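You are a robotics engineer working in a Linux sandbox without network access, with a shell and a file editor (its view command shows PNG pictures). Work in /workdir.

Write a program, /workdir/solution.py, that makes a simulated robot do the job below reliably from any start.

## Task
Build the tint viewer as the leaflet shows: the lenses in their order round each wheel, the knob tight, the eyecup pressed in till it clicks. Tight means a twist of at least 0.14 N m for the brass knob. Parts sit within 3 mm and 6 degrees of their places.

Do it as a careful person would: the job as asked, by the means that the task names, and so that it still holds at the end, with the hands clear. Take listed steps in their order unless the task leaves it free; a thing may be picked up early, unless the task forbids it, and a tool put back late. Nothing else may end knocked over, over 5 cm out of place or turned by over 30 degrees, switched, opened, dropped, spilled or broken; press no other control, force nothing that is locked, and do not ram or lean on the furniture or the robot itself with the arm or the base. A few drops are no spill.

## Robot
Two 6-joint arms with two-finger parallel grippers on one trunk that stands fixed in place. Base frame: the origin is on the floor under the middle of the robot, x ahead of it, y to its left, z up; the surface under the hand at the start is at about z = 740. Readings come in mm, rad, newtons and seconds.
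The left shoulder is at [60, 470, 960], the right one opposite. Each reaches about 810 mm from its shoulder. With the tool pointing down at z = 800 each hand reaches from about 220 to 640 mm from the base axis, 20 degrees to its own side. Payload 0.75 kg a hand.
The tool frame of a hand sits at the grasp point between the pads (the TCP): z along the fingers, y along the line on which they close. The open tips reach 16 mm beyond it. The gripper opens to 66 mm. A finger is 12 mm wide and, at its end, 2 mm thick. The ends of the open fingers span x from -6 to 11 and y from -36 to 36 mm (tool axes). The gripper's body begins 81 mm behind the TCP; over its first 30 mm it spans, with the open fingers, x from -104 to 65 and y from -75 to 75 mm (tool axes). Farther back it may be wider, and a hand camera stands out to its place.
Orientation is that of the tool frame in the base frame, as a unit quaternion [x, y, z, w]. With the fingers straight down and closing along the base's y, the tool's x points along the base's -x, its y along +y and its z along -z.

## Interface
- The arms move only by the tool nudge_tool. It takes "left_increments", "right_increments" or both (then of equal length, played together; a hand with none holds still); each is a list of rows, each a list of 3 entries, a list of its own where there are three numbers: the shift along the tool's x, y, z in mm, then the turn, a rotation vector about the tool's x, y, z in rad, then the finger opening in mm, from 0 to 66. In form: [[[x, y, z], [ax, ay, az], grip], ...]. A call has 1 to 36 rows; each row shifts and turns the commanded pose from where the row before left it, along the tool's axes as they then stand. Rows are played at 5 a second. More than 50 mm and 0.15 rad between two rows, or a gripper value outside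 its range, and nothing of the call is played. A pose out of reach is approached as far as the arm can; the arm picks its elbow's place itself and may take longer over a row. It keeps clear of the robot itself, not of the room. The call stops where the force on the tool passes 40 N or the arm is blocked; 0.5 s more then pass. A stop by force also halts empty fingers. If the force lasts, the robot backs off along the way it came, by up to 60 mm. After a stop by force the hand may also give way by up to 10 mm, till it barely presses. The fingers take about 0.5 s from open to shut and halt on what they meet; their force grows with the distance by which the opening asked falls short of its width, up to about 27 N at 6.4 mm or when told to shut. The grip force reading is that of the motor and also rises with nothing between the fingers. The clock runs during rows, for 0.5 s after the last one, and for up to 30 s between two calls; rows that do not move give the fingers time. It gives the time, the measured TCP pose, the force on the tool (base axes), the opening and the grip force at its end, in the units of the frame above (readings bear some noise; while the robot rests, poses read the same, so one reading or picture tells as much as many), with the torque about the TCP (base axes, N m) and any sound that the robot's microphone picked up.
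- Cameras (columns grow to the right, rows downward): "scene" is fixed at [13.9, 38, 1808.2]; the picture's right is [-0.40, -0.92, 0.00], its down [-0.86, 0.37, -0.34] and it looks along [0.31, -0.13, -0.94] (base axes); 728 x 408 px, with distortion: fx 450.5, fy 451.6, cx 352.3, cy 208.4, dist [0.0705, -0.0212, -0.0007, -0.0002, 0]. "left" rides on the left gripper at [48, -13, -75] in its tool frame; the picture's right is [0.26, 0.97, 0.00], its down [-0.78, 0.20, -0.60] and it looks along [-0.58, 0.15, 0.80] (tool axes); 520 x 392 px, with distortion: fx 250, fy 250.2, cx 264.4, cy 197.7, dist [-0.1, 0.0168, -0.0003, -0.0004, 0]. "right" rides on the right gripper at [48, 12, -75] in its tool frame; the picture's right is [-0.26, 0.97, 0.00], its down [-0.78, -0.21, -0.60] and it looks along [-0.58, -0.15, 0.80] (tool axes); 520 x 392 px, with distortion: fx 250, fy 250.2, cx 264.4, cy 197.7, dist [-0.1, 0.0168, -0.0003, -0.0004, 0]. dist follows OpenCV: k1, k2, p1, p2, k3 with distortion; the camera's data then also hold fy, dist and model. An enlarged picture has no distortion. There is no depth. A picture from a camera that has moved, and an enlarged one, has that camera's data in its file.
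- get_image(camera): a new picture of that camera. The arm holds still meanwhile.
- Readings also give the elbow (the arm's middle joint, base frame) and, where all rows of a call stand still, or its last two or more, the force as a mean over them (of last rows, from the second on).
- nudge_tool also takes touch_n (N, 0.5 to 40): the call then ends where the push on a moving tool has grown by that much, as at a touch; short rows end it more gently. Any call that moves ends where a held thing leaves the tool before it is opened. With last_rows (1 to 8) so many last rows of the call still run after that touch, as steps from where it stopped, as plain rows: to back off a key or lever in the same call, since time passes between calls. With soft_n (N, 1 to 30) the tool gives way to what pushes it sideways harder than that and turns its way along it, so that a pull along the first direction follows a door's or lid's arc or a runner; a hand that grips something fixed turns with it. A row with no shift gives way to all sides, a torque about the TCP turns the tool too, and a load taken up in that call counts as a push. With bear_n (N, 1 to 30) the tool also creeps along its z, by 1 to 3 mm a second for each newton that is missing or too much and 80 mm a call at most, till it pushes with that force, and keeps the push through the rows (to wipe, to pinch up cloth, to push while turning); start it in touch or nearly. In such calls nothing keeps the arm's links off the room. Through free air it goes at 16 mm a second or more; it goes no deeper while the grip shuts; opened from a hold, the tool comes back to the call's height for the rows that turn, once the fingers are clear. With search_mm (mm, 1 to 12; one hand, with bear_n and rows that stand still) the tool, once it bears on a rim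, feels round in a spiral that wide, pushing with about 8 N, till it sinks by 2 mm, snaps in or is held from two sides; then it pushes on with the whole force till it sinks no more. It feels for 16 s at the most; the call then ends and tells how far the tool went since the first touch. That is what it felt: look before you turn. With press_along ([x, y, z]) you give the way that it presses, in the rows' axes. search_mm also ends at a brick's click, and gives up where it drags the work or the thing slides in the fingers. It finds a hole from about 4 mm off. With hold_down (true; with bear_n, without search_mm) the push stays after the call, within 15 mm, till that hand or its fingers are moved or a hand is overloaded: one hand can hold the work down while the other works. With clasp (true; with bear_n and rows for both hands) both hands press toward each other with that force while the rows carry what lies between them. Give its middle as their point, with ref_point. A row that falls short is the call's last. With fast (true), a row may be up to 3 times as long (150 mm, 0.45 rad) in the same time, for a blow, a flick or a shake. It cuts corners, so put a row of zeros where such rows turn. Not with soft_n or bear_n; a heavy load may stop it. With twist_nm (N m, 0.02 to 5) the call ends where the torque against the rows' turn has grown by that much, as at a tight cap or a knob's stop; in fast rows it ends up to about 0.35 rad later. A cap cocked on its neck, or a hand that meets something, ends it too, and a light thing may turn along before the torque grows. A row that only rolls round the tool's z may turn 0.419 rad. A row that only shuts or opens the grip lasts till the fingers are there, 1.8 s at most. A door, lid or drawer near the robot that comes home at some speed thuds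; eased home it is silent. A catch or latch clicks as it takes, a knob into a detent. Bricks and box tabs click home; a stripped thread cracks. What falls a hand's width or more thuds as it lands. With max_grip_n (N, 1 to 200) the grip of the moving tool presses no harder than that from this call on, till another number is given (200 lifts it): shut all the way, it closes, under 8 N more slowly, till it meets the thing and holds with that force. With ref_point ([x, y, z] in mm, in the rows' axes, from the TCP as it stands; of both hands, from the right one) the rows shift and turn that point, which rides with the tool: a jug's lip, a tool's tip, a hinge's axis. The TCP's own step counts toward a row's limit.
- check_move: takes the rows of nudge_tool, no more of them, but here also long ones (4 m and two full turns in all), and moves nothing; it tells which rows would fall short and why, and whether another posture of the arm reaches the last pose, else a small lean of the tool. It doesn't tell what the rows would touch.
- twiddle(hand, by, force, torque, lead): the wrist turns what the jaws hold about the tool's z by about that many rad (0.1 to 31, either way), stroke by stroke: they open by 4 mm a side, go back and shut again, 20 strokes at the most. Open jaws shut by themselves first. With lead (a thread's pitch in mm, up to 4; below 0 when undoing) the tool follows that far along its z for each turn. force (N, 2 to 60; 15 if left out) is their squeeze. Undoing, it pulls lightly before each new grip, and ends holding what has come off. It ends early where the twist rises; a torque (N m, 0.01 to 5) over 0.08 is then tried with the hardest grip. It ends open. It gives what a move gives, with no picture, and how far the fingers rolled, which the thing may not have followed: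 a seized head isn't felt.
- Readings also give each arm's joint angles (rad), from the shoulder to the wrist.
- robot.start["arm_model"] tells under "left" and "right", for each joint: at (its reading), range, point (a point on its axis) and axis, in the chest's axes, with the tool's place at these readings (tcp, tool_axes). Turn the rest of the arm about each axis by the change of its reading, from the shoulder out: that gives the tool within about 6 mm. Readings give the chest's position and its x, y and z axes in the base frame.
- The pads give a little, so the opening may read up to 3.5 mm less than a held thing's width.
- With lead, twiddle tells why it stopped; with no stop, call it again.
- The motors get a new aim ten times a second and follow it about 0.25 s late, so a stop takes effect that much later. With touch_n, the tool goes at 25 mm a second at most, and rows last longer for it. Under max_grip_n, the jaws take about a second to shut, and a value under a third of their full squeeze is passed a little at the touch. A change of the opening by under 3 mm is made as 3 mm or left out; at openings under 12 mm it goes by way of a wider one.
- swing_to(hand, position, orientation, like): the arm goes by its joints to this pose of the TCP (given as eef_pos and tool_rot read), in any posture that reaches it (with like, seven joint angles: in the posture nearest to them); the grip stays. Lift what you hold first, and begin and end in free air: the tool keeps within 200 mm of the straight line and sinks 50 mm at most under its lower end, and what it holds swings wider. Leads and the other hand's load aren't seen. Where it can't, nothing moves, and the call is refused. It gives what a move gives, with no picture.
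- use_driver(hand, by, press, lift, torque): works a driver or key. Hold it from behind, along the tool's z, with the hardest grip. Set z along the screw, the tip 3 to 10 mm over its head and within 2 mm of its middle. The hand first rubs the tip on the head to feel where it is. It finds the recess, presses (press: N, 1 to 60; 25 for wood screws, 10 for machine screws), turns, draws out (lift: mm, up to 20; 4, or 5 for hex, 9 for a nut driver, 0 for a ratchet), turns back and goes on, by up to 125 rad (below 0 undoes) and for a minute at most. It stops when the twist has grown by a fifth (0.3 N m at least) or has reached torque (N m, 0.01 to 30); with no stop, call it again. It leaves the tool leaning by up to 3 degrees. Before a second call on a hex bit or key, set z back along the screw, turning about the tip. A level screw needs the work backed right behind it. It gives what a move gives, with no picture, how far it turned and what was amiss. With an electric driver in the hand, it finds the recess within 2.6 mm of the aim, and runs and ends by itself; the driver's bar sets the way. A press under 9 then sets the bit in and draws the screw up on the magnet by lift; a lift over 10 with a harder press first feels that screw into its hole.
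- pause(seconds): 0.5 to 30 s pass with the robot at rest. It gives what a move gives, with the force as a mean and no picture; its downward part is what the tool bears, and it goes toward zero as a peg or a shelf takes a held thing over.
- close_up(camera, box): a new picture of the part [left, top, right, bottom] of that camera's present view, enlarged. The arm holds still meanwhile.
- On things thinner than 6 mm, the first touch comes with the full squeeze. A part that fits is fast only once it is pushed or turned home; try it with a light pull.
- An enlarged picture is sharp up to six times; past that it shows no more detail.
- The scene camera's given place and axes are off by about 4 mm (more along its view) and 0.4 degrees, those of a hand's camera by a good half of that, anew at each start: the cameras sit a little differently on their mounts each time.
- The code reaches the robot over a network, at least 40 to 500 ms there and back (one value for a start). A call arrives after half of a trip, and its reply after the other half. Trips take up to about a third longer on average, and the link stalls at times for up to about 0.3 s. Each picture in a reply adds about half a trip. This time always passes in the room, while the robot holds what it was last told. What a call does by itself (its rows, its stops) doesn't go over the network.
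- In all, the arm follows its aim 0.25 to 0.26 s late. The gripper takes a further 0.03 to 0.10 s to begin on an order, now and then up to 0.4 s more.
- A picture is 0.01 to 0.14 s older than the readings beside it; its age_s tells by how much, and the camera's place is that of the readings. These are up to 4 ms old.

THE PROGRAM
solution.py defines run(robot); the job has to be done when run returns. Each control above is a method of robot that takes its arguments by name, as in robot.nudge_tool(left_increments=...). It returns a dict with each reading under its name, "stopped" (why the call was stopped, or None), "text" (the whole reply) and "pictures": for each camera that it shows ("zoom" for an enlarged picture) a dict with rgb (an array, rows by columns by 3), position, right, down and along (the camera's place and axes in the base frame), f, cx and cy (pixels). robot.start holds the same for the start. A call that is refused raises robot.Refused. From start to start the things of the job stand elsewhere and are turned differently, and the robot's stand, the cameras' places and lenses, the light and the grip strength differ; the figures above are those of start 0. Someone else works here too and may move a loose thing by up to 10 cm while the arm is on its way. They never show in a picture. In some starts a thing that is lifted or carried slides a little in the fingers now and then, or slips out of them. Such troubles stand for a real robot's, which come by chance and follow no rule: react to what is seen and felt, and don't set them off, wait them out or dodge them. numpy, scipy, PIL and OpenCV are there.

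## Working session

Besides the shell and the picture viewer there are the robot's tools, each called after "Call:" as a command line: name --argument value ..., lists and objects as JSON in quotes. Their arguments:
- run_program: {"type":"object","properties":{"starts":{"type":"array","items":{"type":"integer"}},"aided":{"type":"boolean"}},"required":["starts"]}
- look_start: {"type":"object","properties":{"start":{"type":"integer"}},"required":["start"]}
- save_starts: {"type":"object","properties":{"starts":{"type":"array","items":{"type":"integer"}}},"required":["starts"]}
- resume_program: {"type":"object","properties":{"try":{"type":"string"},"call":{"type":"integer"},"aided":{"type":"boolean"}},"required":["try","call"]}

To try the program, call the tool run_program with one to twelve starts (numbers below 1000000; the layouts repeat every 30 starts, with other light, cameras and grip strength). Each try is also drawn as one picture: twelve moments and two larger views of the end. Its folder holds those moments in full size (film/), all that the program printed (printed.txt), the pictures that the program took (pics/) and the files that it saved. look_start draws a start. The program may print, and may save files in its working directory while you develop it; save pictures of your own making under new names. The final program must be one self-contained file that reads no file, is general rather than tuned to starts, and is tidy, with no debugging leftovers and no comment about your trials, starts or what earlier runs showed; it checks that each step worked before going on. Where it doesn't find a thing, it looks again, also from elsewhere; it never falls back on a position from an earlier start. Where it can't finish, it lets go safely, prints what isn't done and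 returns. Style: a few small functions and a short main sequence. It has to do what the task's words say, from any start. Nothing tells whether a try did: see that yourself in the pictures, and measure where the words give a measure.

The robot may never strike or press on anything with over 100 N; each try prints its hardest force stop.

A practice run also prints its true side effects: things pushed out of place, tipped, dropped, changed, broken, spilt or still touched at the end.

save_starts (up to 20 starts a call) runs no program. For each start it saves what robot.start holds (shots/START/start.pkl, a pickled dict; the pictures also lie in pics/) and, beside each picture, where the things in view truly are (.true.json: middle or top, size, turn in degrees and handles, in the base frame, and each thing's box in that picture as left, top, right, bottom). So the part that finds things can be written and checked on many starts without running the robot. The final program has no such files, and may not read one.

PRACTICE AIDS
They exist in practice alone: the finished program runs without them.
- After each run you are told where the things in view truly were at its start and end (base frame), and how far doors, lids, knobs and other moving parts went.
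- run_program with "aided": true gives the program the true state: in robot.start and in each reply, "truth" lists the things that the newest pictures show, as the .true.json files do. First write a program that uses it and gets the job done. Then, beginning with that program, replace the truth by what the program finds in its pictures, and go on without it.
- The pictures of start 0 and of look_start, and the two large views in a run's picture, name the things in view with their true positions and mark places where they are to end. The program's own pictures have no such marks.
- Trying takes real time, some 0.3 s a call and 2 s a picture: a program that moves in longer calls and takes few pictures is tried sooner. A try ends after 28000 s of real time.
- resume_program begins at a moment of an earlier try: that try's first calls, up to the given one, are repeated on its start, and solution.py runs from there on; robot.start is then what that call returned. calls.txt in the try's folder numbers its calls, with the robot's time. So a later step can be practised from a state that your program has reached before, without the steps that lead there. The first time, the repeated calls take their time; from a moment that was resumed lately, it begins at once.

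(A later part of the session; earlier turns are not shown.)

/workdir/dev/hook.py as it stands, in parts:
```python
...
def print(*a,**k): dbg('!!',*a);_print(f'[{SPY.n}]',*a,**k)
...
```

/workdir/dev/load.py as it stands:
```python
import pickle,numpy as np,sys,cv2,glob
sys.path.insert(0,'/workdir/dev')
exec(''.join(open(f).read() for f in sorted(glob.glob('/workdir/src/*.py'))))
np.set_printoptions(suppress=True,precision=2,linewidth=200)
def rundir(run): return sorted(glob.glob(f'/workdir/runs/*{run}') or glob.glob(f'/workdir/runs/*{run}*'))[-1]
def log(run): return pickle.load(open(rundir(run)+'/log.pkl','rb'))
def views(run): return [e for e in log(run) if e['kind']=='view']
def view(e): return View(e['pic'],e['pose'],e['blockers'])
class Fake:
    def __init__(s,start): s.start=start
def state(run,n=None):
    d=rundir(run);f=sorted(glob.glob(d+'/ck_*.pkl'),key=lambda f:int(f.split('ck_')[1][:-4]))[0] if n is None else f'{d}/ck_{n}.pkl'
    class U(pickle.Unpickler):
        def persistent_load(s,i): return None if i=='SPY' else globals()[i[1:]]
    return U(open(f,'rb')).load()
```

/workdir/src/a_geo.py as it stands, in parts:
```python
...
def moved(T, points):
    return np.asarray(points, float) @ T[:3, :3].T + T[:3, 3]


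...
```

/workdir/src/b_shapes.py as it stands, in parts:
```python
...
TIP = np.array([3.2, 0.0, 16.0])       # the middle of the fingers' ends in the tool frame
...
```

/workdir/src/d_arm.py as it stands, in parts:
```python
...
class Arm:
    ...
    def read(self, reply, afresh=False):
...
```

```bash
cd /workdir && cut -c1-190 runs/026_start1/dbg.txt | sed -n '141,420p' | grep -v "grip 0 gap 38\|grip 49\|sight LENS.* 0.[89]\|sight LENS.* 1.0"
```

```text
[342 556s]   hold [ 0.8 -0.6  0.5] [-0.1 -0.  -4.5] 0.91 gap 38.5
[343 556s]   sight WHEEL [-0.9  0.9  1.3] [0.  0.  3.8] 0.83
[348 563s]   trim 3 [ 0.2 -0.2  1.8] [ 0.   0.4 -0.2]
[351 572s]   lower 18>19.7(6.2) 9>10.3(1.6) 3>6.0(1.3) W3>1.8(0.5) -2>-1.3(0.4) | [-0.2  0.3 -1.3] [0.1 0.1 0.1]
[355 577s] == checkpoint step 10 yellow lens
[355 577s] route right lean 0.14 facing 30 52 from [ 340. -261.  746.] to [443.  -1. 765.] 
[364 592s]   trim 1 [ 0.6  0.4 -0.2] [ 0.  -0.1  0. ]
[369 601s]   hold [-0.3  0.4 -0.1] [-0.1  0.   3.1] 0.9 gap 38.5
[370 601s]   sight WHEEL [ 0.1 -2.1 -1.8] [0.  0.  1.1] 0.64
[375 608s]   trim 4 [ 1.3  1.7 12.6] [-0.3  0.  -0. ]
[379 623s]   lower 9>10.1(1.7) 3>4.4(2.0) -2>2.9(2.0) W-2>2.9(1.4) W-2>-0.1(1.6) | [ 1.5  0.6 -0.1] [ 0.2 -0.3 -0.2]
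[383 627s] == checkpoint step 11 wheel
[385 630s]   sight WHEEL [0.8 0.6 0.9] [ 0.   0.  -0.8] 0.65
[386 630s]   post [0. 0. 0.] [ 0.  0. -0.] 0.9
[388 633s]   sight WHEEL [-0.3 -0.5 -0.4] [ 0.  0. -0.] 0.6
[394 641s]   trim 1 [0.4 0.4 1.9] [ 0.1 -0.  -0.2]
[395 641s]   sight WHEEL [0.1 0.4 0.9] [ 0.  0. -0.] 0.6
[396 643s]   grip 0 gap 29.2 [-0.   0.2 -0. ] [ 0.  -0.  -0.1]
[404 657s]   grip 39 gap 39.2 [-0.3 -0.8 -0.2] [-0.2  0.1  0.1]
[408 662s]   sight WHEEL [ 0.8  0.5 -0.2] [ 0.2 -0.   0. ] 0.63
[409 662s]   post [0. 0. 0.] [ 0.  0. -0.] 0.87
[409 662s] == checkpoint step 12 spacer
[409 662s] route left lean 0.3 facing -45 -60 from [415. 129. 752.] to [411. -45. 783.] 
[412 670s]   sight SPACER [-0.6  0.4 -0.8] [-0. -0. -0.] 0.88
[419 679s]   trim 2 [ 0.2 -0.7 -1. ] [-0.2  0.  -0.1]
[420 679s]   sight SPACER [-0.4 -0.1 -0.3] [-0. -0. -0.] 0.92
[421 680s]   grip 0 gap 24.8 [-0.  -0.2 -0.2] [-0.   0.  -0.1]
[424 685s]   hold [0.3 0.1 0.1] [ 0.  -0.  -0.4] 0.93 gap 24.8
[425 685s]   sight WHEEL [ 0.3  0.8 -0.5] [ 0.   0.  -0.2] 0.58
[430 692s]   trim 4 [ 1.4 -2.1  4.6] [-0.4  0.1 -0. ]
[439 713s]   lower 56>58.7(2.2) 50>53.4(2.3) W50>48.5(0.6) 44>44.6(0.8) 38>40.1(0.4) 32>39.5(1.4) W32>33.8(1.2) 17>15.9(1.6) 2>2.3(1.4) -2>0.2(1.7) | [-0.6 -1.5  0.2] [-0.1 -0.  -0.1]
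[440 714s]   grip 35 gap 34.8 [ 1.5  1.8 -3.5] [0.1 0.1 0.3]
[443 717s]   sight SPACER [-1.1  0.4  1.1] [-0. -0. -0.] 0.93
[443 717s] == checkpoint step 13 wheel
[443 717s] route left lean 0.3 facing -30 -45 from [540. 276. 745.] to [412. -44. 790.] 
[445 722s]   sight WHEEL [-0.8  0.3  0.2] [-0.  -0.  -0.2] 0.95
[453 732s]   trim 3 [ 0.   0.2 -0.2] [ 0.3  0.3 -0.1]
[454 732s]   sight WHEEL [-0.4 -0.2  0.1] [ 0. -0.  0.] 0.88
[455 734s]   grip 0 gap 29.2 [-0.1 -0.3 -0.5] [-0.2  0.  -0.1]
[458 741s]   hold [ 0.8 -0.3  0.1] [ 0.  -0.1 -0.2] 0.89 gap 29.2
[459 741s]   sight WHEEL [-0.4  0.3 -0.4] [ 0.  0. -0.] 0.6
[464 748s]   trim 4 [ 0.2  0.8 -2.5] [ 0.1  0.5 -0. ]
[470 756s]   lower 48>47.9(4.0) 42>44.2(0.8) 36>37.1(0.6) 30>30.3(1.4) 24>23.5(1.1) 9>9.8(1.5) -2>1.1(1.1) | [-0.6 -0.9  1.1] [-0.2 -0.  -0. ]
[471 757s]   grip 39 gap 39.2 [ 2.3  1.8 -2.1] [ 0.1 -0.3  0.2]
[474 760s]   sight WHEEL [-1.1 -0.2  1.6] [-0.  -0.   0.1] 0.81
[474 760s] == checkpoint step 14 pink lens
[474 760s] route right lean 0.0 facing 30 15 from [ 410. -223.  746.] to [464. -58. 790.] 
[483 776s]   trim 1 [-0.5 -0.3  0.5] [-0.1  0.1  0.1]
[488 782s]   hold [ 0.7 -0.3 -0.3] [ 0.  -0.  -0.7] 0.95 gap 38.5
[489 782s]   sight WHEEL [-1.  -1.8  1.5] [-0.  0.  0.] 0.76
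[494 789s]   trim 4 [0.3 0.3 8. ] [-0.5  0.2 -0. ]
[496 791s]   lower 9>9.5(0.8) 3>3.7(1.6) -2>-0.2(1.3) | [ 0.8  1.1 -0.2] [ 0.3 -0.4  0.1]
[500 796s] == checkpoint step 15 purple lens
[500 796s] route right lean 0.14 facing 30 60 from [ 339. -330.  746.] to [449.  -7. 791.] 
[510 811s]   trim 3 [ 0.6  0.1 -0.6] [-0.1 -0.2 -0.1]
[515 819s]   hold [-1.2 -0.5  0.4] [-0.1  0.  -2.5] 0.95 gap 38.5
[516 819s]   sight WHEEL [ 0.1 -0.3  0.2] [0.  0.  0.7] 0.8
[520 825s]   trim 3 [0.  0.1 5.1] [-0.1 -0.3 -0.2]
[522 827s]   lower 9>10.1(0.4) 3>2.8(0.4) -2>0.5(0.7) | [0.2 0.7 0.5] [ 0.1 -0.2  0.1]
[526 832s] == checkpoint step 16 black lens
[526 832s] route left lean 0.0 facing -45 -59 from [343. 192. 746.] to [396.   6. 792.] 
[538 851s]   trim 4 [ 0.5 -0.8 -1.4] [-0.6  0.2  0. ]
[543 858s]   hold [ 0.7 -0.2  0.2] [ 0.  -0.1  0.4] 0.92 gap 38.5
[544 858s]   sight WHEEL [ 0.1  2.  -0.6] [ 0.   0.  -0.5] 0.75
[549 865s]   trim 4 [ 0.7 -1.   3.5] [ 0.  -0.   0.1]
[551 868s]   lower 9>10.3(1.5) 3>4.1(1.0) -2>-1.0(0.9) | [ 0.6  0.6 -1. ] [ 0.3 -0.  -0.1]
[555 872s] == checkpoint step 17 blue lens
[555 872s] route left lean 0.07 facing -45 -15 from [414. 328. 746.] to [358. -30. 791.] 
[563 884s]   trim 1 [-0.3 -0.7  0.1] [-0.2 -0.1 -0.1]
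[568 893s]   hold [0.1 0.4 0.1] [ 0.  -0.   1.3] 0.88 gap 38.5
[569 893s]   sight WHEEL [-0.  -0.2 -0.2] [ 0.   0.  -0.7] 0.84
[574 900s]   trim 4 [ 0.9 -0.6  3.6] [ 0.1  0.3 -0.2]
[577 909s]   lower 9>11.3(3.2) 3>7.7(2.8) W3>0.5(0.9) -2>-0.1(1.3) | [-0.1 -1.3 -0.1] [-0.3 -0.1 -0. ]
[581 913s] == checkpoint step 18 teal lens
[581 913s] route right lean 0.0 facing 0 60 from [ 339. -397.  745.] to [372. -82. 791.] 
[590 928s]   trim 1 [0.2 0.4 0.7] [-0.  -0.1  0. ]
[595 935s]   hold [-0.4 -0.3  0. ] [-0.1  0.  -1.9] 0.94 gap 38.5
[596 935s]   sight WHEEL [ 0.4 -1.3 -0.1] [0.  0.  1.5] 0.72
[601 942s]   trim 4 [0.8 0.5 1.6] [ 0.5 -0.2 -0.2]
[603 944s]   lower 9>10.7(2.3) 3>4.4(0.3) -2>-0.2(0.3) | [ 0.2 -0.1 -0.2] [ 0.1 -0.1 -0.1]
[607 949s] == checkpoint step 19 cream lens
[607 949s] route left lean 0.5 facing -30 -74 from [414. 260. 746.] to [426. -97. 791.] 
[619 969s]   trim 4 [0.3 0.7 0.1] [0.5 0.2 0.1]
[620 969s]   sight LENS NONE 0.06
[620 969s] !! cream lens: it is not where it was
[626 977s] inspect LENS [339. 282. 745.] 0.94 +
[626 977s] route left lean 0.5 facing -30 -74 from [338. 283. 746.] to [426. -97. 791.] 
[640 997s]   trim 4 [-20.9  -0.6  -5.9] [ 2.4  6.1 -0.3]
[641 997s] !! cream lens: the fingers did not get round it
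[643 1001s] route left lean 0.5 facing -15 -74 from [328. 279. 744.] to [426. -97. 791.] 
[652 1013s]   trim 1 [-0.4  0.6  0.6] [0.3 0.1 0.3]
[657 1023s]   hold [1.  0.3 0.1] [ 0.1 -0.1 -5.3] 0.8 gap 38.5
[658 1023s]   sight WHEEL [0.2 1.4 0.3] [0.  0.  0.9] 0.73
[664 1032s]   trim 4 [ 16.1 -15.2  77.2] [-1.9 -1.3 -0.4]
[668 1053s] !! cream lens: it does not go down
[668 1053s]   lower failed 17>25.0(18.5) 9>18.1(7.2) 3>20.7(17.0) W3>18.3(14.3) W3>17.9(14.4) W3>17.2(14.1)
[669 1055s] route left lean 0.49 facing -67 -68 from [ 450. -117.  863.] to [427. -95. 791.] 
[671 1059s]   hold [0.5 0.3 0.2] [ 0.  -0.1  3.5] 0.84 gap 38.5
[672 1059s]   sight WHEEL [-0.3  0.   1.1] [0.  0.  0.1] 0.86
[679 1070s]   trim 4 [ 19.2 -34.8 121.3] [-8.9 -4.6 -0.4]
[683 1092s] !! cream lens: it does not go down
[683 1092s]   lower failed 42>73.9(22.7) 26>62.1(20.7) 9>39.1(14.8) 3>31.1(23.6) W3>27.8(21.1) W3>28.8(22.9) W3>27.5(21.4)
[684 1094s] route left lean 0.5 facing -70 -41 from [ 452. -124.  874.] to [427. -95. 792.] 
[686 1098s]   hold [0.1 0.  0.3] [ 0.  -0.1 -0.1] 0.85 gap 38.5
[687 1098s]   sight WHEEL [-0.6 -0.7 -0.3] [0.  0.  0.1] 0.88
[694 1108s]   trim 4 [ 18.3 -37.7 126.9] [-10.6  -4.5   0. ]
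[698 1131s] !! cream lens: it does not go down
[698 1131s]   lower failed 41>79.4(23.5) 25>62.6(20.3) 9>43.2(15.2) 3>12.7(9.3) W3>10.1(8.5) W3>9.9(9.2) W3>9.8(9.6)
[699 1132s] route left lean 0.5 facing -41 -41 from [ 436. -106.  833.] to [426. -96. 792.] 
[701 1135s]   hold [-0.1  0.4  0.1] [ 0.1  0.  -2. ] 0.86 gap 38.5
[702 1135s]   sight WHEEL [-0.   0.4 -0.3] [ 0.   0.  -0.2] 0.82
[708 1143s]   trim 4 [-0.2  0.2  8. ] [-0.   0.6 -0.1]
[711 1152s]   lower 21>24.3(5.1) 9>16.4(3.1) 3>8.1(1.9) W3>2.7(2.1) -2>-1.3(1.0) | [ 1.  -0.2 -1.3] [-0.3  0.  -0.1]
[715 1156s] == checkpoint step 20 wheel
[718 1164s]   sight WHEEL [ 1.  -1.  -0.6] [0.  0.  1.3] 0.65
[719 1164s]   post [0. 0. 0.] [ 0.  0. -0.] 0.82
[721 1169s]   sight WHEEL [ 0.1 -0.  -0.2] [0. 0. 0.] 0.65
[730 1180s]   trim 4 [ 0.3  1.1 -1.6] [ 0.1 -0.3  0. ]
[731 1180s]   sight WHEEL [-0.   0.2 -0. ] [0.  0.  0.1] 0.63
[732 1182s]   grip 0 gap 29.2 [-1.2 -1.7  0.9] [-0.6  0.3 -0. ]
[752 1222s]   grip 39 gap 39.2 [ 0.1 -0.1  0. ] [-0.1 -0.  -0. ]
[756 1228s]   sight WHEEL [ 0.6 -0.1  0.8] [ 0.4 -0.1 -0.5] 0.7
[757 1228s]   post [0. 0. 0.] [0.  0.  0.3] 0.8
[757 1228s] == checkpoint step 21 spacer
[757 1228s] route left lean 0.3 facing -45 -60 from [345. 129. 751.] to [412. -45. 810.] 
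[760 1236s]   sight SPACER [-9.  -0.4 -0.2] [-0. -0. -0.] 0.89
[766 1244s]   trim 1 [ 0.4 -0.4 -0.2] [-0.5 -0.1  0.1]
[767 1244s]   sight SPACER [-0.5 -0.1 -0.7] [-0. -0. -0.] 0.91
[768 1246s]   grip 0 gap 24.8 [-0.2 -0.2 -0.2] [-0.1  0.1 -0.1]
[771 1250s]   hold [0.  0.9 0.2] [ 0.1 -0.   0.5] 0.97 gap 24.8
[772 1250s]   sight WHEEL [-0.2  1.5  0.1] [ 0.  0. -0.] 0.77
[777 1257s]   trim 4 [0.3 0.5 2.1] [ 0.7 -0.2  0. ]
[783 1270s]   lower 30>35.1(4.5) 24>27.0(1.5) W24>19.9(0.5) 18>17.9(1.3) 12>12.7(0.5) 6>5.4(0.5) -2>-1.3(0.8) | [ 0.2 -0.7 -1.3] [-0.2 -0.  -0.1]
[784 1271s]   grip 35 gap 34.8 [-0.3  2.2 -4.1] [0.2 0.2 0.1]
[787 1274s]   sight SPACER [ 0.  -0.1  0.6] [-0. -0.  0.] 0.91
[787 1274s] == checkpoint step 22 bridge
[787 1274s] route left lean 0.14 facing -1 180 from [554. 129. 756.] to [503. 245. 745.] STOPOVER
[789 1280s]   sight BRIDGE [-9.4  3.5 -0.8] [ 0.  -0.   1.4] 0.91
[799 1293s]   trim 4 [ 1.2 -1.   3.4] [-0.1 -0.3 -0.2]
[800 1293s]   sight BRIDGE [-0.2 -0.4  0.2] [-0.  -0.   0.1] 0.88
[800 1293s] !! bridge: the fingers did not get round it
[802 1297s] route left lean 0.07 facing 1 0 from [545. 132. 755.] to [538. 210. 745.] STOPOVER
[804 1300s]   sight BRIDGE [ 0.1  0.1 -0.2] [-0.   0.  -0.1] 0.9
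[810 1308s]   trim 0 [-0.2  0.4 -0.7] [ 0.1  0.1 -0.1]
[811 1308s]   sight BRIDGE [-0.2  0.1  0.4] [-0.  -0.   0.1] 0.84
[812 1310s]   grip 0 gap 45.1 [ 0.1  0.1 -0.4] [0.1 0.  0.1]
[815 1313s]   hold [ 0.5  0.9 -0.7] [ 0.1 -0.7 -0.2] 0.81 gap 45.1
[817 1316s]   trim 1 [-0.1  0.4 -0.2] [-0.3 -1.2 -0.1]
[818 1318s]   lower 3>3.3(3.8) -2>0.4(2.1) | [-2.1  0.1  0.4] [-0.   0.  -0.3]
[819 1319s]   grip 55 gap 55.1 [ 0.3 -0.6 -0.1] [-0.1 -0.1  0. ]
[822 1322s]   sight BRIDGE [-2.   0.2  0. ] [ 0.2  1.1 -0.1] 0.79
[822 1322s] route left lean 0.07 facing 180 -15 from [536. 210. 745.] to [359. -30. 818.] 
[824 1328s]   sight BRIDGE [-0.3 -0.9 -1.1] [-0.9 -0.4 -0.2] 0.78
[830 1336s]   trim 1 [0.5 0.2 1.4] [ 0.  -0.1 -0.1]
[831 1336s]   sight BRIDGE [-0.5 -0.  -0. ] [-0.  -0.  -0.1] 0.75
[832 1338s]   grip 0 gap 45.1 [-1.4  1.  -0.3] [0.1 0.5 0.1]
[836 1348s]   hold [ 1.4 -0.9  0.2] [-0.  -0.  -0.1] 0.77 gap 45.1
[837 1348s]   sight WHEEL [ 0.   0.  -0.4] [ 0.   0.  -0.1] 0.72
[842 1355s]   trim 4 [ 0.6 -0.3 -2.3] [ 0.1  0.2 -0. ]
[846 1361s]   lower 22>20.2(3.1) 16>14.7(0.6) 10>10.2(1.1) 4>5.2(0.4) -2>-0.4(0.5) | [ 0.1 -0.4 -0.4] [-0.3 -0.1 -0.1]
[847 1362s]   grip 55 gap 55.1 [-0.3  1.1 -2. ] [0.2 0.1 0.2]
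[850 1365s]   sight BRIDGE [ 0.4 -0.4 -1.6] [-0.2 -1.3 -0.1] 0.63
[850 1365s] == checkpoint step 23 knob
[850 1365s] route right lean 0.0 facing 30 45 from [ 473. -238.  745.] to [412. -44. 831.] 
[853 1372s]   sight KNOB [-0.2 -0.1 -1.1] [ 0. -0.  0.] 0.96
[860 1381s]   trim 2 [-0.   0.6  0.8] [ 0.4  0.1 -0. ]
[861 1381s]   sight KNOB [-0.2 -0.1  0. ] [-0.  -0.   0.1] 0.88
[862 1383s]   grip 0 gap 29.2 [ 0.2  0.2 -0.1] [ 0.1 -0.  -0. ]
[865 1389s]   hold [-0.3  0.4  0.3] [-0.1 -0.   0.4] 0.87 gap 29.2
[866 1389s]   sight BRIDGE [-0.2 -1.8 -0.6] [-0.   0.   0.2] 0.77
[871 1395s]   trim 4 [-0.5 -0.8 -2.4] [-0.3 -0.1 -0. ]
[873 1398s]   lower 9>9.7(0.8) 3>3.0(0.9) -2>-0.0(0.7) | [-0.3 -0.6 -0. ] [-0.2  0.1  0. ]
[874 1399s]   grip 39 gap 39.2 [ 0.9  1.  -0.3] [ 0.3 -0.2 -0.3]
[877 1402s]   sight KNOB [-0.1 -0.9  0.5] [ 0. -0. -0.] 0.93
[877 1402s] == checkpoint step 24 tightening the knob
[879 1404s]   sight BRIDGE [ 0.1 -0.2 -0.2] [ 0.   0.  -0.7] 0.65
[881 1406s]   sight KNOB [ 0.3  0.  -0.3] [-0.  0. -0.] 0.87
[883 1409s]   trim 0 [0.3 0.2 0.7] [-0.2  0.1  0. ]
[884 1411s]   grip 0 gap 29.2 [-1.2 -0.4 -4.2] [ 0.   0.1 -0.2]
[885 1418s]   roll 2.50 twist 0.06 lag 0.013 [ 0.79 -0.13 -0.71] [1.7 0.7 5.1] 
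[886 1420s]   grip 42 gap 42.2 [-0.8 -1.  -2.1] [-0.2  0.2 -0.3]
[888 1423s]   sight KNOB [-0.2  0.1 -0.8] [ 0. -0.  0.] 0.81
[889 1424s]   trim 0 [ 0.1 -0.3 -2.4] [-0.2  0.2  0. ]
[890 1426s]   grip 0 gap 29.2 [-0.1  0.3  0.5] [ 0.1  0.  -0.1]
[891 1432s]   roll 2.50 twist 0.03 lag 0.015 [-0.2  -0.66  0.22] [ 1.9  2.  -1.9] 
[892 1433s]   grip 42 gap 42.2 [0.  0.1 0.9] [ 0.1 -0.1 -0.5]
[894 1436s]   sight KNOB [ 0.3 -1.1 -1. ] [ 0.  0. -0.] 0.86
[895 1438s]   trim 0 [-0.6  0.5  0.1] [0.1 0.  0.1]
[896 1439s]   grip 0 gap 29.2 [ 0.1 -0.2 -0.1] [-0.   0.  -0.1]
[897 1444s]   roll 2.50 twist -0.01 lag 0.013 [-0.08 -0.07 -0.6 ] [-0.2  0.7 -0.2] 
[898 1446s]   grip 42 gap 42.5 [ 0.1 -0.1  0. ] [ 0.  -0.  -0.3]
[900 1449s]   sight KNOB [-0.1  0.2 -1.2] [ 0. -0.  0.] 0.88
[902 1452s]   trim 1 [0.3 0.3 1.6] [ 0.3  0.  -0.1]
[903 1454s]   grip 0 gap 29.2 [ 0.8  0.  -1.3] [ 0.2 -0.1 -0. ]
[904 1458s]   roll 2.50 twist 0.01 lag 0.009 [-1.38  0.49 -0.45] [ 1.6  2.6 -0.6] 
[905 1460s]   grip 42 gap 42.2 [-0.1 -0.1  0.9] [-0.2  0.1 -0.6]
[907 1463s]   sight KNOB [ 0.  -0.3 -1. ] [ 0. -0.  0.] 0.93
[908 1465s]   trim 0 [0.2 0.3 0.3] [ 0.2 -0.1  0.1]
[909 1466s]   grip 0 gap 29.2 [0.1 0.  0. ] [-0.2 -0.2 -0. ]
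[910 1472s]   roll 2.50 twist 0.04 lag 0.006 [-0.67  0.17 -1.19] [-1.7 -0.2 -1.5] 
[911 1474s]   grip 42 gap 42.2 [ 0.2 -0.4  0. ] [-0.1 -0.  -0.1]
[913 1477s]   sight KNOB [ 0.1  0.  -1. ] [ 0. -0. -0.] 0.88
[914 1479s]   trim 0 [-0.2 -0.5 -0.6] [-0.2 -0.  -0.1]
[915 1480s]   grip 0 gap 29.2 [-1.   0.4 -0.1] [0.1 0.1 0. ]
[916 1489s]   roll 2.50 twist 0.02 lag 0.010 [ 0.35 -2.38 -0.06] [-0.9 -0.5 -0.1] 
[917 1490s]   grip 42 gap 42.2 [0.1 0.1 0. ] [ 0.  -0.  -0.5]
[919 1494s]   sight KNOB [-0.5 -2.2 -1.1] [ 0. -0. -0.] 0.86
[921 1496s]   trim 1 [-0.5 -0.4  0.5] [-0.2  0.2  0. ]
[922 1498s]   grip 0 gap 29.2 [-0.6  0.4  1.7] [-0.2 -0.1  0. ]
[923 1503s]   roll 2.50 twist 0.01 lag 0.006 [ 0.62 -0.29  0.  ] [-0.7 -0.7 -0.3] 
[924 1504s]   grip 42 gap 42.5 [ 0.4  0.8 -0.7] [ 0.3 -0.1 -0.2]
[926 1508s]   sight KNOB [-0.2 -0.1 -0.9] [ 0. -0. -0.] 0.87
[927 1509s]   trim 0 [-0.5 -0.1  0.2] [-0.1  0.1  0.1]
[928 1511s]   grip 0 gap 29.2 [-0.2 -0.2 -2.4] [ 0.  -0.  -0.1]
[929 1515s]   STOP nudge_tool stopped in row 10 (right hand): the torque grew by the amount asked; the commanded pose is now the measured one
[929 1515s]   TEXT stopped in row 10 (right hand): the torque grew by the amount asked; the commanded pose is now the measured one ['stopped in row 10 (right hand)']
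[929 1515s]   roll -0.48 twist -0.13 lag 0.000 [ 0.12 -0.53  1.19] [0.3 0.6 0.8] stopped in row 10 (right hand): the torque grew by the amount asked; the commanded pose is now the measured o
[930 1516s]   grip 0 gap 28.9 [-0.   0.1  0. ] [ 0.  -0.   0.3]
[931 1517s]   roll -0.43 twist 0.14 lag 0.043 [ 0.   -0.11  0.  ] [-1.  -0.7  0.3] 
[932 1518s]   roll -0.38 twist 0.15 lag 0.043 [0.01 0.13 0.01] [0.3 0.4 0.7] 
[933 1519s]   roll -0.33 twist 0.22 lag 0.045 [-0.09  0.02 -0.01] [0.4 0.2 0.2] 
[934 1519s]   roll -0.28 twist 0.2 lag 0.048 [0.   0.02 0.02] [ 0.8  0.2 -0.2] 
[935 1520s]   roll -0.23 twist 0.24 lag 0.054 [ 0.    0.01 -0.  ] [1.6 0.  0.1] 
[936 1521s]   roll -0.18 twist 0.27 lag 0.052 [ 0.1   0.21 -0.02] [ 0.8 -0.5  0.6] 
[937 1522s]   roll -0.13 twist 0.3 lag 0.058 [-0.03 -0.03 -0.01] [ 0.3 -0.1 -0.3] 
[938 1523s]   grip 42 gap 41.8 [0. 0. 0.] [ 0.  -0.  -1.9]
[941 1526s]   sight KNOB [-0.7 -3.9  1. ] [ 0. -0. -0.] 0.87
[941 1526s] == checkpoint step 25 eyecup
[941 1526s] route right lean 0.0 facing 30 60 from [ 538. -204.  745.] to [359. -32. 818.] 
[943 1529s]   sight EYECUP [-0.8 -0.3 -0.2] [ 0.  -0.  -0.2] 0.96
[950 1539s]   trim 1 [0.1 0.1 4.3] [0.  0.1 0.2]
[951 1539s]   sight EYECUP [-0.1  0.3 -0.1] [ 0.  -0.  -0.2] 0.95
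[951 1539s] !! eyecup: the fingers did not get round it
[953 1542s] route right lean 0.0 facing 29 60 from [ 537. -204.  745.] to [359. -32. 818.] 
[955 1543s]   sight EYECUP [ 0.2 -0.3  0.3] [ 0.  -0.  -0.2] 0.95
[963 1554s]   trim 3 [ 0.3 -0.5  3.6] [-0.5  0.2  0.1]
[964 1554s]   sight EYECUP [-0.2  0.2 -0.4] [ 0.  -0.  -0.2] 0.95
[964 1554s] !! eyecup: the fingers did not get round it
[966 1557s] route right lean 0.0 facing 29 60 from [ 537. -204.  745.] to [359. -32. 818.] 
```

```bash
cd /workdir && cat > dev/plays.py <<'EOF'
# python3 dev/plays.py run a b
import sys
exec(open('/workdir/dev/load.py').read())
a,b=int(sys.argv[2]),int(sys.argv[3]);last={}
for e in log(sys.argv[1]):
    if e['kind']=='play':
        p=last.get(e['side']);last[e['side']]=e
        if a<=e['n']<=b and p:
            print(e['n'],e['side'][0],'q',e['q'].round(3),'daim',((e['aim']-p['aim'])*1000).round().astype(int),'lag',((e['aim']-e['q'])*1000).round().astype(int),'tip',moved(e['pose'],TIP).round(1),'F',e['force'].round())
EOF
python3 dev/plays.py 026_start1 607 641; python3 dev/plays.py 026_start1 657 680
```

```text
608 r q [ 0.26 -0.34  2.21  0.12  1.27  0.29] daim [-601 -926  879   -1   73  500] lag [ 7 -9  3 -9  1 20] tip [ 290.6 -398.9  958.1] F [2. 1. 1.]
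609 l q [ 0.55  0.23  2.26 -0.09  0.18  0.06] daim [  245   594    34   -53 -1107  -236] lag [  2   7   9 -12  -2  16] tip [411.8 260.7 810.8] F [ 1. -1.  1.]
611 l q [ 0.55  0.27  2.27 -0.1   0.13  0.07] daim [  1  40  14 -17 -56  17] lag [  4   8  12 -21  -6  19] tip [410.9 261.2 796.7] F [ 1. -0.  1.]
612 l q [ 0.55  0.31  2.27 -0.15  0.08  0.13] daim [  1  50  -1 -75 -50  72] lag [  6   9  12 -41 -11  36] tip [411.5 261.2 781.5] F [0. 0. 2.]
613 l q [ 0.56  0.37  2.28  0.52  0.02 -0.54] daim [    1    51     5  1538   -58 -1537] lag [  -1    6   12  826   -7 -833] tip [409.2 258.7 764.4] F [-0.  0.  0.]
614 l q [ 0.56  0.38  2.28  0.5   0.01 -0.52] daim [   -3    17    -7 -1141   -13  1144] lag [   0    7    5 -295  -13  293] tip [408.3 261.8 758.4] F [-1.  1.  2.]
615 l q [ 0.55  0.4   2.27  0.5   0.01 -0.53] daim [ -2  16  -5 -90 -15  86] lag [  -1    7    6 -385  -23  381] tip [409.4 262.4 754.2] F [-2.  1.  1.]
616 l q [ 0.55  0.4   2.27  0.5  -0.   -0.52] daim [  2 -10   3  54   2 -54] lag [   1   -4   10 -328   -9  319] tip [411.9 262.3 755.2] F [1. 0. 0.]
617 l q [ 0.55  0.4   2.27  0.48  0.   -0.51] daim [  0   1  -1   9   9 -13] lag [   2   -3    9 -299   -6  295] tip [410.9 262.2 754.8] F [-0.  0. -0.]
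618 l q [ 0.55  0.4   2.27  0.48  0.   -0.51] daim [   0    0    0 -106    2  106] lag [   1   -3    9 -407   -4  401] tip [410.9 262.2 754.8] F [-1.  0.  1.]
619 l q [ 0.55  0.4   2.27  0.47  0.01 -0.5 ] daim [  0   0   0 -83   1  82] lag [   1   -3   10 -482   -5  478] tip [410.5 262.  754.7] F [-0.  0.  1.]
621 l q [ 0.54  0.35  2.27 -0.21  0.07  0.18] daim [  -1  -59   -4 -384   65  382] lag [  10  -15    9 -184   -1  180] tip [412.1 264.  769.4] F [ 2.  0. -2.]
622 l q [ 0.56  0.25  2.27 -0.13  0.18  0.1 ] daim [   7 -109   -9  256  111 -255] lag [  3 -21   2 -12  -2   6] tip [407.8 261.7 800.9] F [-1. -1. -3.]
623 l q [ 0.66 -0.17  1.97 -0.06  1.38  0.13] daim [ 106 -420 -299   77 1201   32] lag [  5 -20   1  -1   2   4] tip [298.9 291.3 984.5] F [ 0.  1. -2.]
625 l q [ 0.67 -0.22  2.44 -0.08  0.8   0.1 ] daim [  15  -43  483  -17 -579  -36] lag [ 11 -11  13  -5  -2   3] tip [270.1 311.5 873.2] F [ 2. -0.  0.]
627 l q [ 0.63  0.05  2.52 -0.66  0.11  0.7 ] daim [ -44  296   91 -693 -701  715] lag [  10    8   18 -111  -11  113] tip [340.7 283.1 812.6] F [ 0. -1.  0.]
629 l q [ 0.63  0.11  2.53 -1.58  0.07  1.62] daim [    0    58     6 -1014   -29  1011] lag [   7    8   20 -207    3  202] tip [340.1 279.9 798.4] F [1. 0. 1.]
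630 l q [ 0.63  0.17  2.54 -1.62  0.02  1.67] daim [    1    66     9  2258  -131 -2253] lag [    9    14    21  2091   -82 -2095] tip [323.4 280.  776.9] F [-1.  1.  1.]
631 l q [ 0.63  0.17  2.54 -1.65  0.02  1.69] daim [   5   71    5 -221  -74  225] lag [   14    81    25  1897  -158 -1892] tip [322.6 281.  775.3] F [-1.  1.  1.]
632 l q [ 0.63  0.18  2.54 -1.65  0.02  1.7 ] daim [  -3  -39   -4 -181  106  176] lag [    8    42    21  1723   -53 -1725] tip [322.1 280.5 775.2] F [-2.  2.  1.]
633 l q [ 0.63  0.2   2.53 -1.89  0.03  1.94] daim [ -2  32   5  87 -49 -86] lag [    7    49    33  2045  -112 -2048] tip [322.7 283.1 768.8] F [-2.  2.  2.]
634 l q [ 0.64  0.23  2.53 -2.32  0.07  2.38] daim [  2  32   6  35 -49 -34] lag [    2    52    42  2510  -199 -2523] tip [325.4 285.7 762.1] F [-1.  0.  1.]
635 l q [ 0.63  0.26  2.53 -2.56  0.11  2.62] daim [ -5  29   7  23 -49 -21] lag [    3    53    48  2778  -290 -2785] tip [330.1 289.5 756.3] F [1. 0. 0.]
636 l q [ 0.64  0.28  2.54 -2.62  0.16  2.68] daim [  5  28   6  18 -49 -16] lag [   -1    57    46  2853  -387 -2869] tip [331.  291.  751.2] F [1. 0. 0.]
637 l q [ 0.64  0.28  2.54 -2.97  0.1   3.06] daim [    3   -12    -8 -2961   344  2959] lag [   3   49   38  246   15 -290] tip [318.2 285.6 748.4] F [3. 0. 7.]
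638 l q [ 0.65  0.28  2.54 -2.95  0.09  3.04] daim [  -1   -3    1 -166  -15  165] lag [ -11   45   40   53   10 -105] tip [314.6 283.2 747.8] F [2. 1. 7.]
639 l q [ 0.66  0.28  2.53 -2.88  0.09  2.96] daim [  13    0   -1  148    2 -151] lag [  -1   46   42  128   18 -172] tip [314.7 283.  748. ] F [2. 1. 7.]
640 l q [ 0.66  0.28  2.53 -2.68  0.09  2.76] daim [  2   0  -3  94   7 -97] lag [ -6  45  42  25  23 -67] tip [315.2 282.6 748.1] F [0. 3. 6.]
659 l q [ 0.95  1.04  0.68  0.06  0.99 -0.32] daim [  7 -31   1 -51 -16  79] lag [  5 -25 119   4 -58  -6] tip [444.7 -90.4 827.1] F [-0. -1. -1.]
660 l q [ 0.98  1.01  0.76  0.05  0.92 -0.26] daim [ 20 -24  67   1 -64  61] lag [  4 -27 112  12 -50  -7] tip [433.9 -96.5 820.3] F [ 4. -5. -1.]
661 l q [ 0.98  1.02  0.71  0.05  0.98 -0.26] daim [ -4  23 -52   2  53   2] lag [  0  -6 111  12 -52 -10] tip [434.1 -98.2 833.4] F [-3.  3. -0.]
662 l q [ 0.97  1.02  0.65  0.05  1.02 -0.25] daim [ -1   2 -51   1  45   8] lag [  1  -7 112  13 -54 -10] tip [ 435.5 -100.3  847.2] F [-3.  4. -1.]
663 l q [ 0.97  1.03  0.57  0.05  1.08 -0.24] daim [ -1   3 -52   0  41   4] lag [  0 -15 145  13 -72 -12] tip [ 438.  -104.8  866.8] F [-4.  5. -0.]
664 l q [ 0.97  1.07  0.43  0.06  1.16 -0.24] daim [  0  12 -85   2  46   6] lag [   3  -44  204   10 -103   -5] tip [ 442.9 -111.   888.5] F [-4.  5.  0.]
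665 l q [ 0.97  1.01  0.78  0.07  0.83 -0.27] daim [   7  -40  254   16 -271  -31] lag [  8 -24 109  15 -50  -8] tip [ 440.7 -106.5  823.2] F [ 5. -7. -1.]
666 l q [ 0.97  1.01  0.78  0.07  0.84 -0.27] daim [ 1 -1  6 -2  7  5] lag [  7 -25 111  10 -51  -8] tip [ 438.  -105.4  820.8] F [ 5. -6. -1.]
667 l q [ 0.98  1.01  0.78  0.07  0.84 -0.26] daim [ 1  0  0  0 -1  1] lag [  5 -26 111  17 -50 -14] tip [ 437.5 -106.1  820.3] F [ 4. -6. -1.]
668 l q [ 0.97  1.01  0.79  0.07  0.83 -0.27] daim [0 0 0 0 0 0] lag [  8 -21  98  10 -40  -8] tip [ 438.2 -104.8  819.7] F [ 5. -8. -1.]
669 l q [ 0.97  1.    0.65  0.06  0.93 -0.25] daim [  -8  -28 -119  -16   77   16] lag [  3 -36 118   5 -61  -4] tip [ 449.  -115.6  874.6] F [ 3. -4. -2.]
670 l q [ 0.98  0.98  0.7   0.06  0.95 -0.26] daim [ 8 -9 47  6 35 -3] lag [  7 -32 121  11 -50  -6] tip [ 438.6 -107.6  862.7] F [ 5. -6. -1.]
673 l q [ 0.97  0.99  0.65  0.07  0.97 -0.28] daim [ -9  36 -57  16  10 -31] lag [  0   0 111  16 -54 -14] tip [ 442.4 -113.4  877.7] F [-4.  6. -0.]
674 l q [ 0.97  0.99  0.69  0.1   0.94 -0.32] daim [ -3   7  44  23 -27 -36] lag [  3   7 118  12 -52 -13] tip [ 441.3 -111.7  865.8] F [ 2. -1.  1.]
675 l q [ 0.97  1.    0.74  0.11  0.91 -0.35] daim [  2  15  37  18 -23 -33] lag [  4  13 103  19 -42 -16] tip [ 436.7 -107.2  842.8] F [ 0. -2.  2.]
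676 l q [ 0.97  1.01  0.67  0.11  0.96 -0.35] daim [ -1 -22 -57  -2  39   9] lag [  3 -19 112  15 -56  -7] tip [ 437.5 -111.3  857.1] F [-2.  3. -1.]
677 l q [ 0.97  1.01  0.6   0.11  1.   -0.33] daim [  0  10 -66   2  43  12] lag [  4 -14 119  17 -57  -9] tip [ 440.5 -116.9  878.6] F [-3.  5. -2.]
678 l q [ 0.97  1.03  0.48  0.12  1.07 -0.32] daim [  0   5 -73   1  39   8] lag [  4 -31 169  16 -84 -18] tip [ 443.7 -124.4  906.8] F [-2.  2.  1.]
679 l q [ 0.97  1.12  0.24  0.12  1.18 -0.3 ] daim [   0   22 -123    2   50    9] lag [   4  -91  283   16 -144  -21] tip [ 446.7 -132.4  934.6] F [-1.  2.  0.]
680 l q [ 0.97  1.01  0.75  0.12  0.83 -0.36] daim [   0  -36  333    1 -255  -50] lag [  4 -25 105  10 -48 -11] tip [ 442.  -115.3  835. ] F [ 4. -6. -1.]
```

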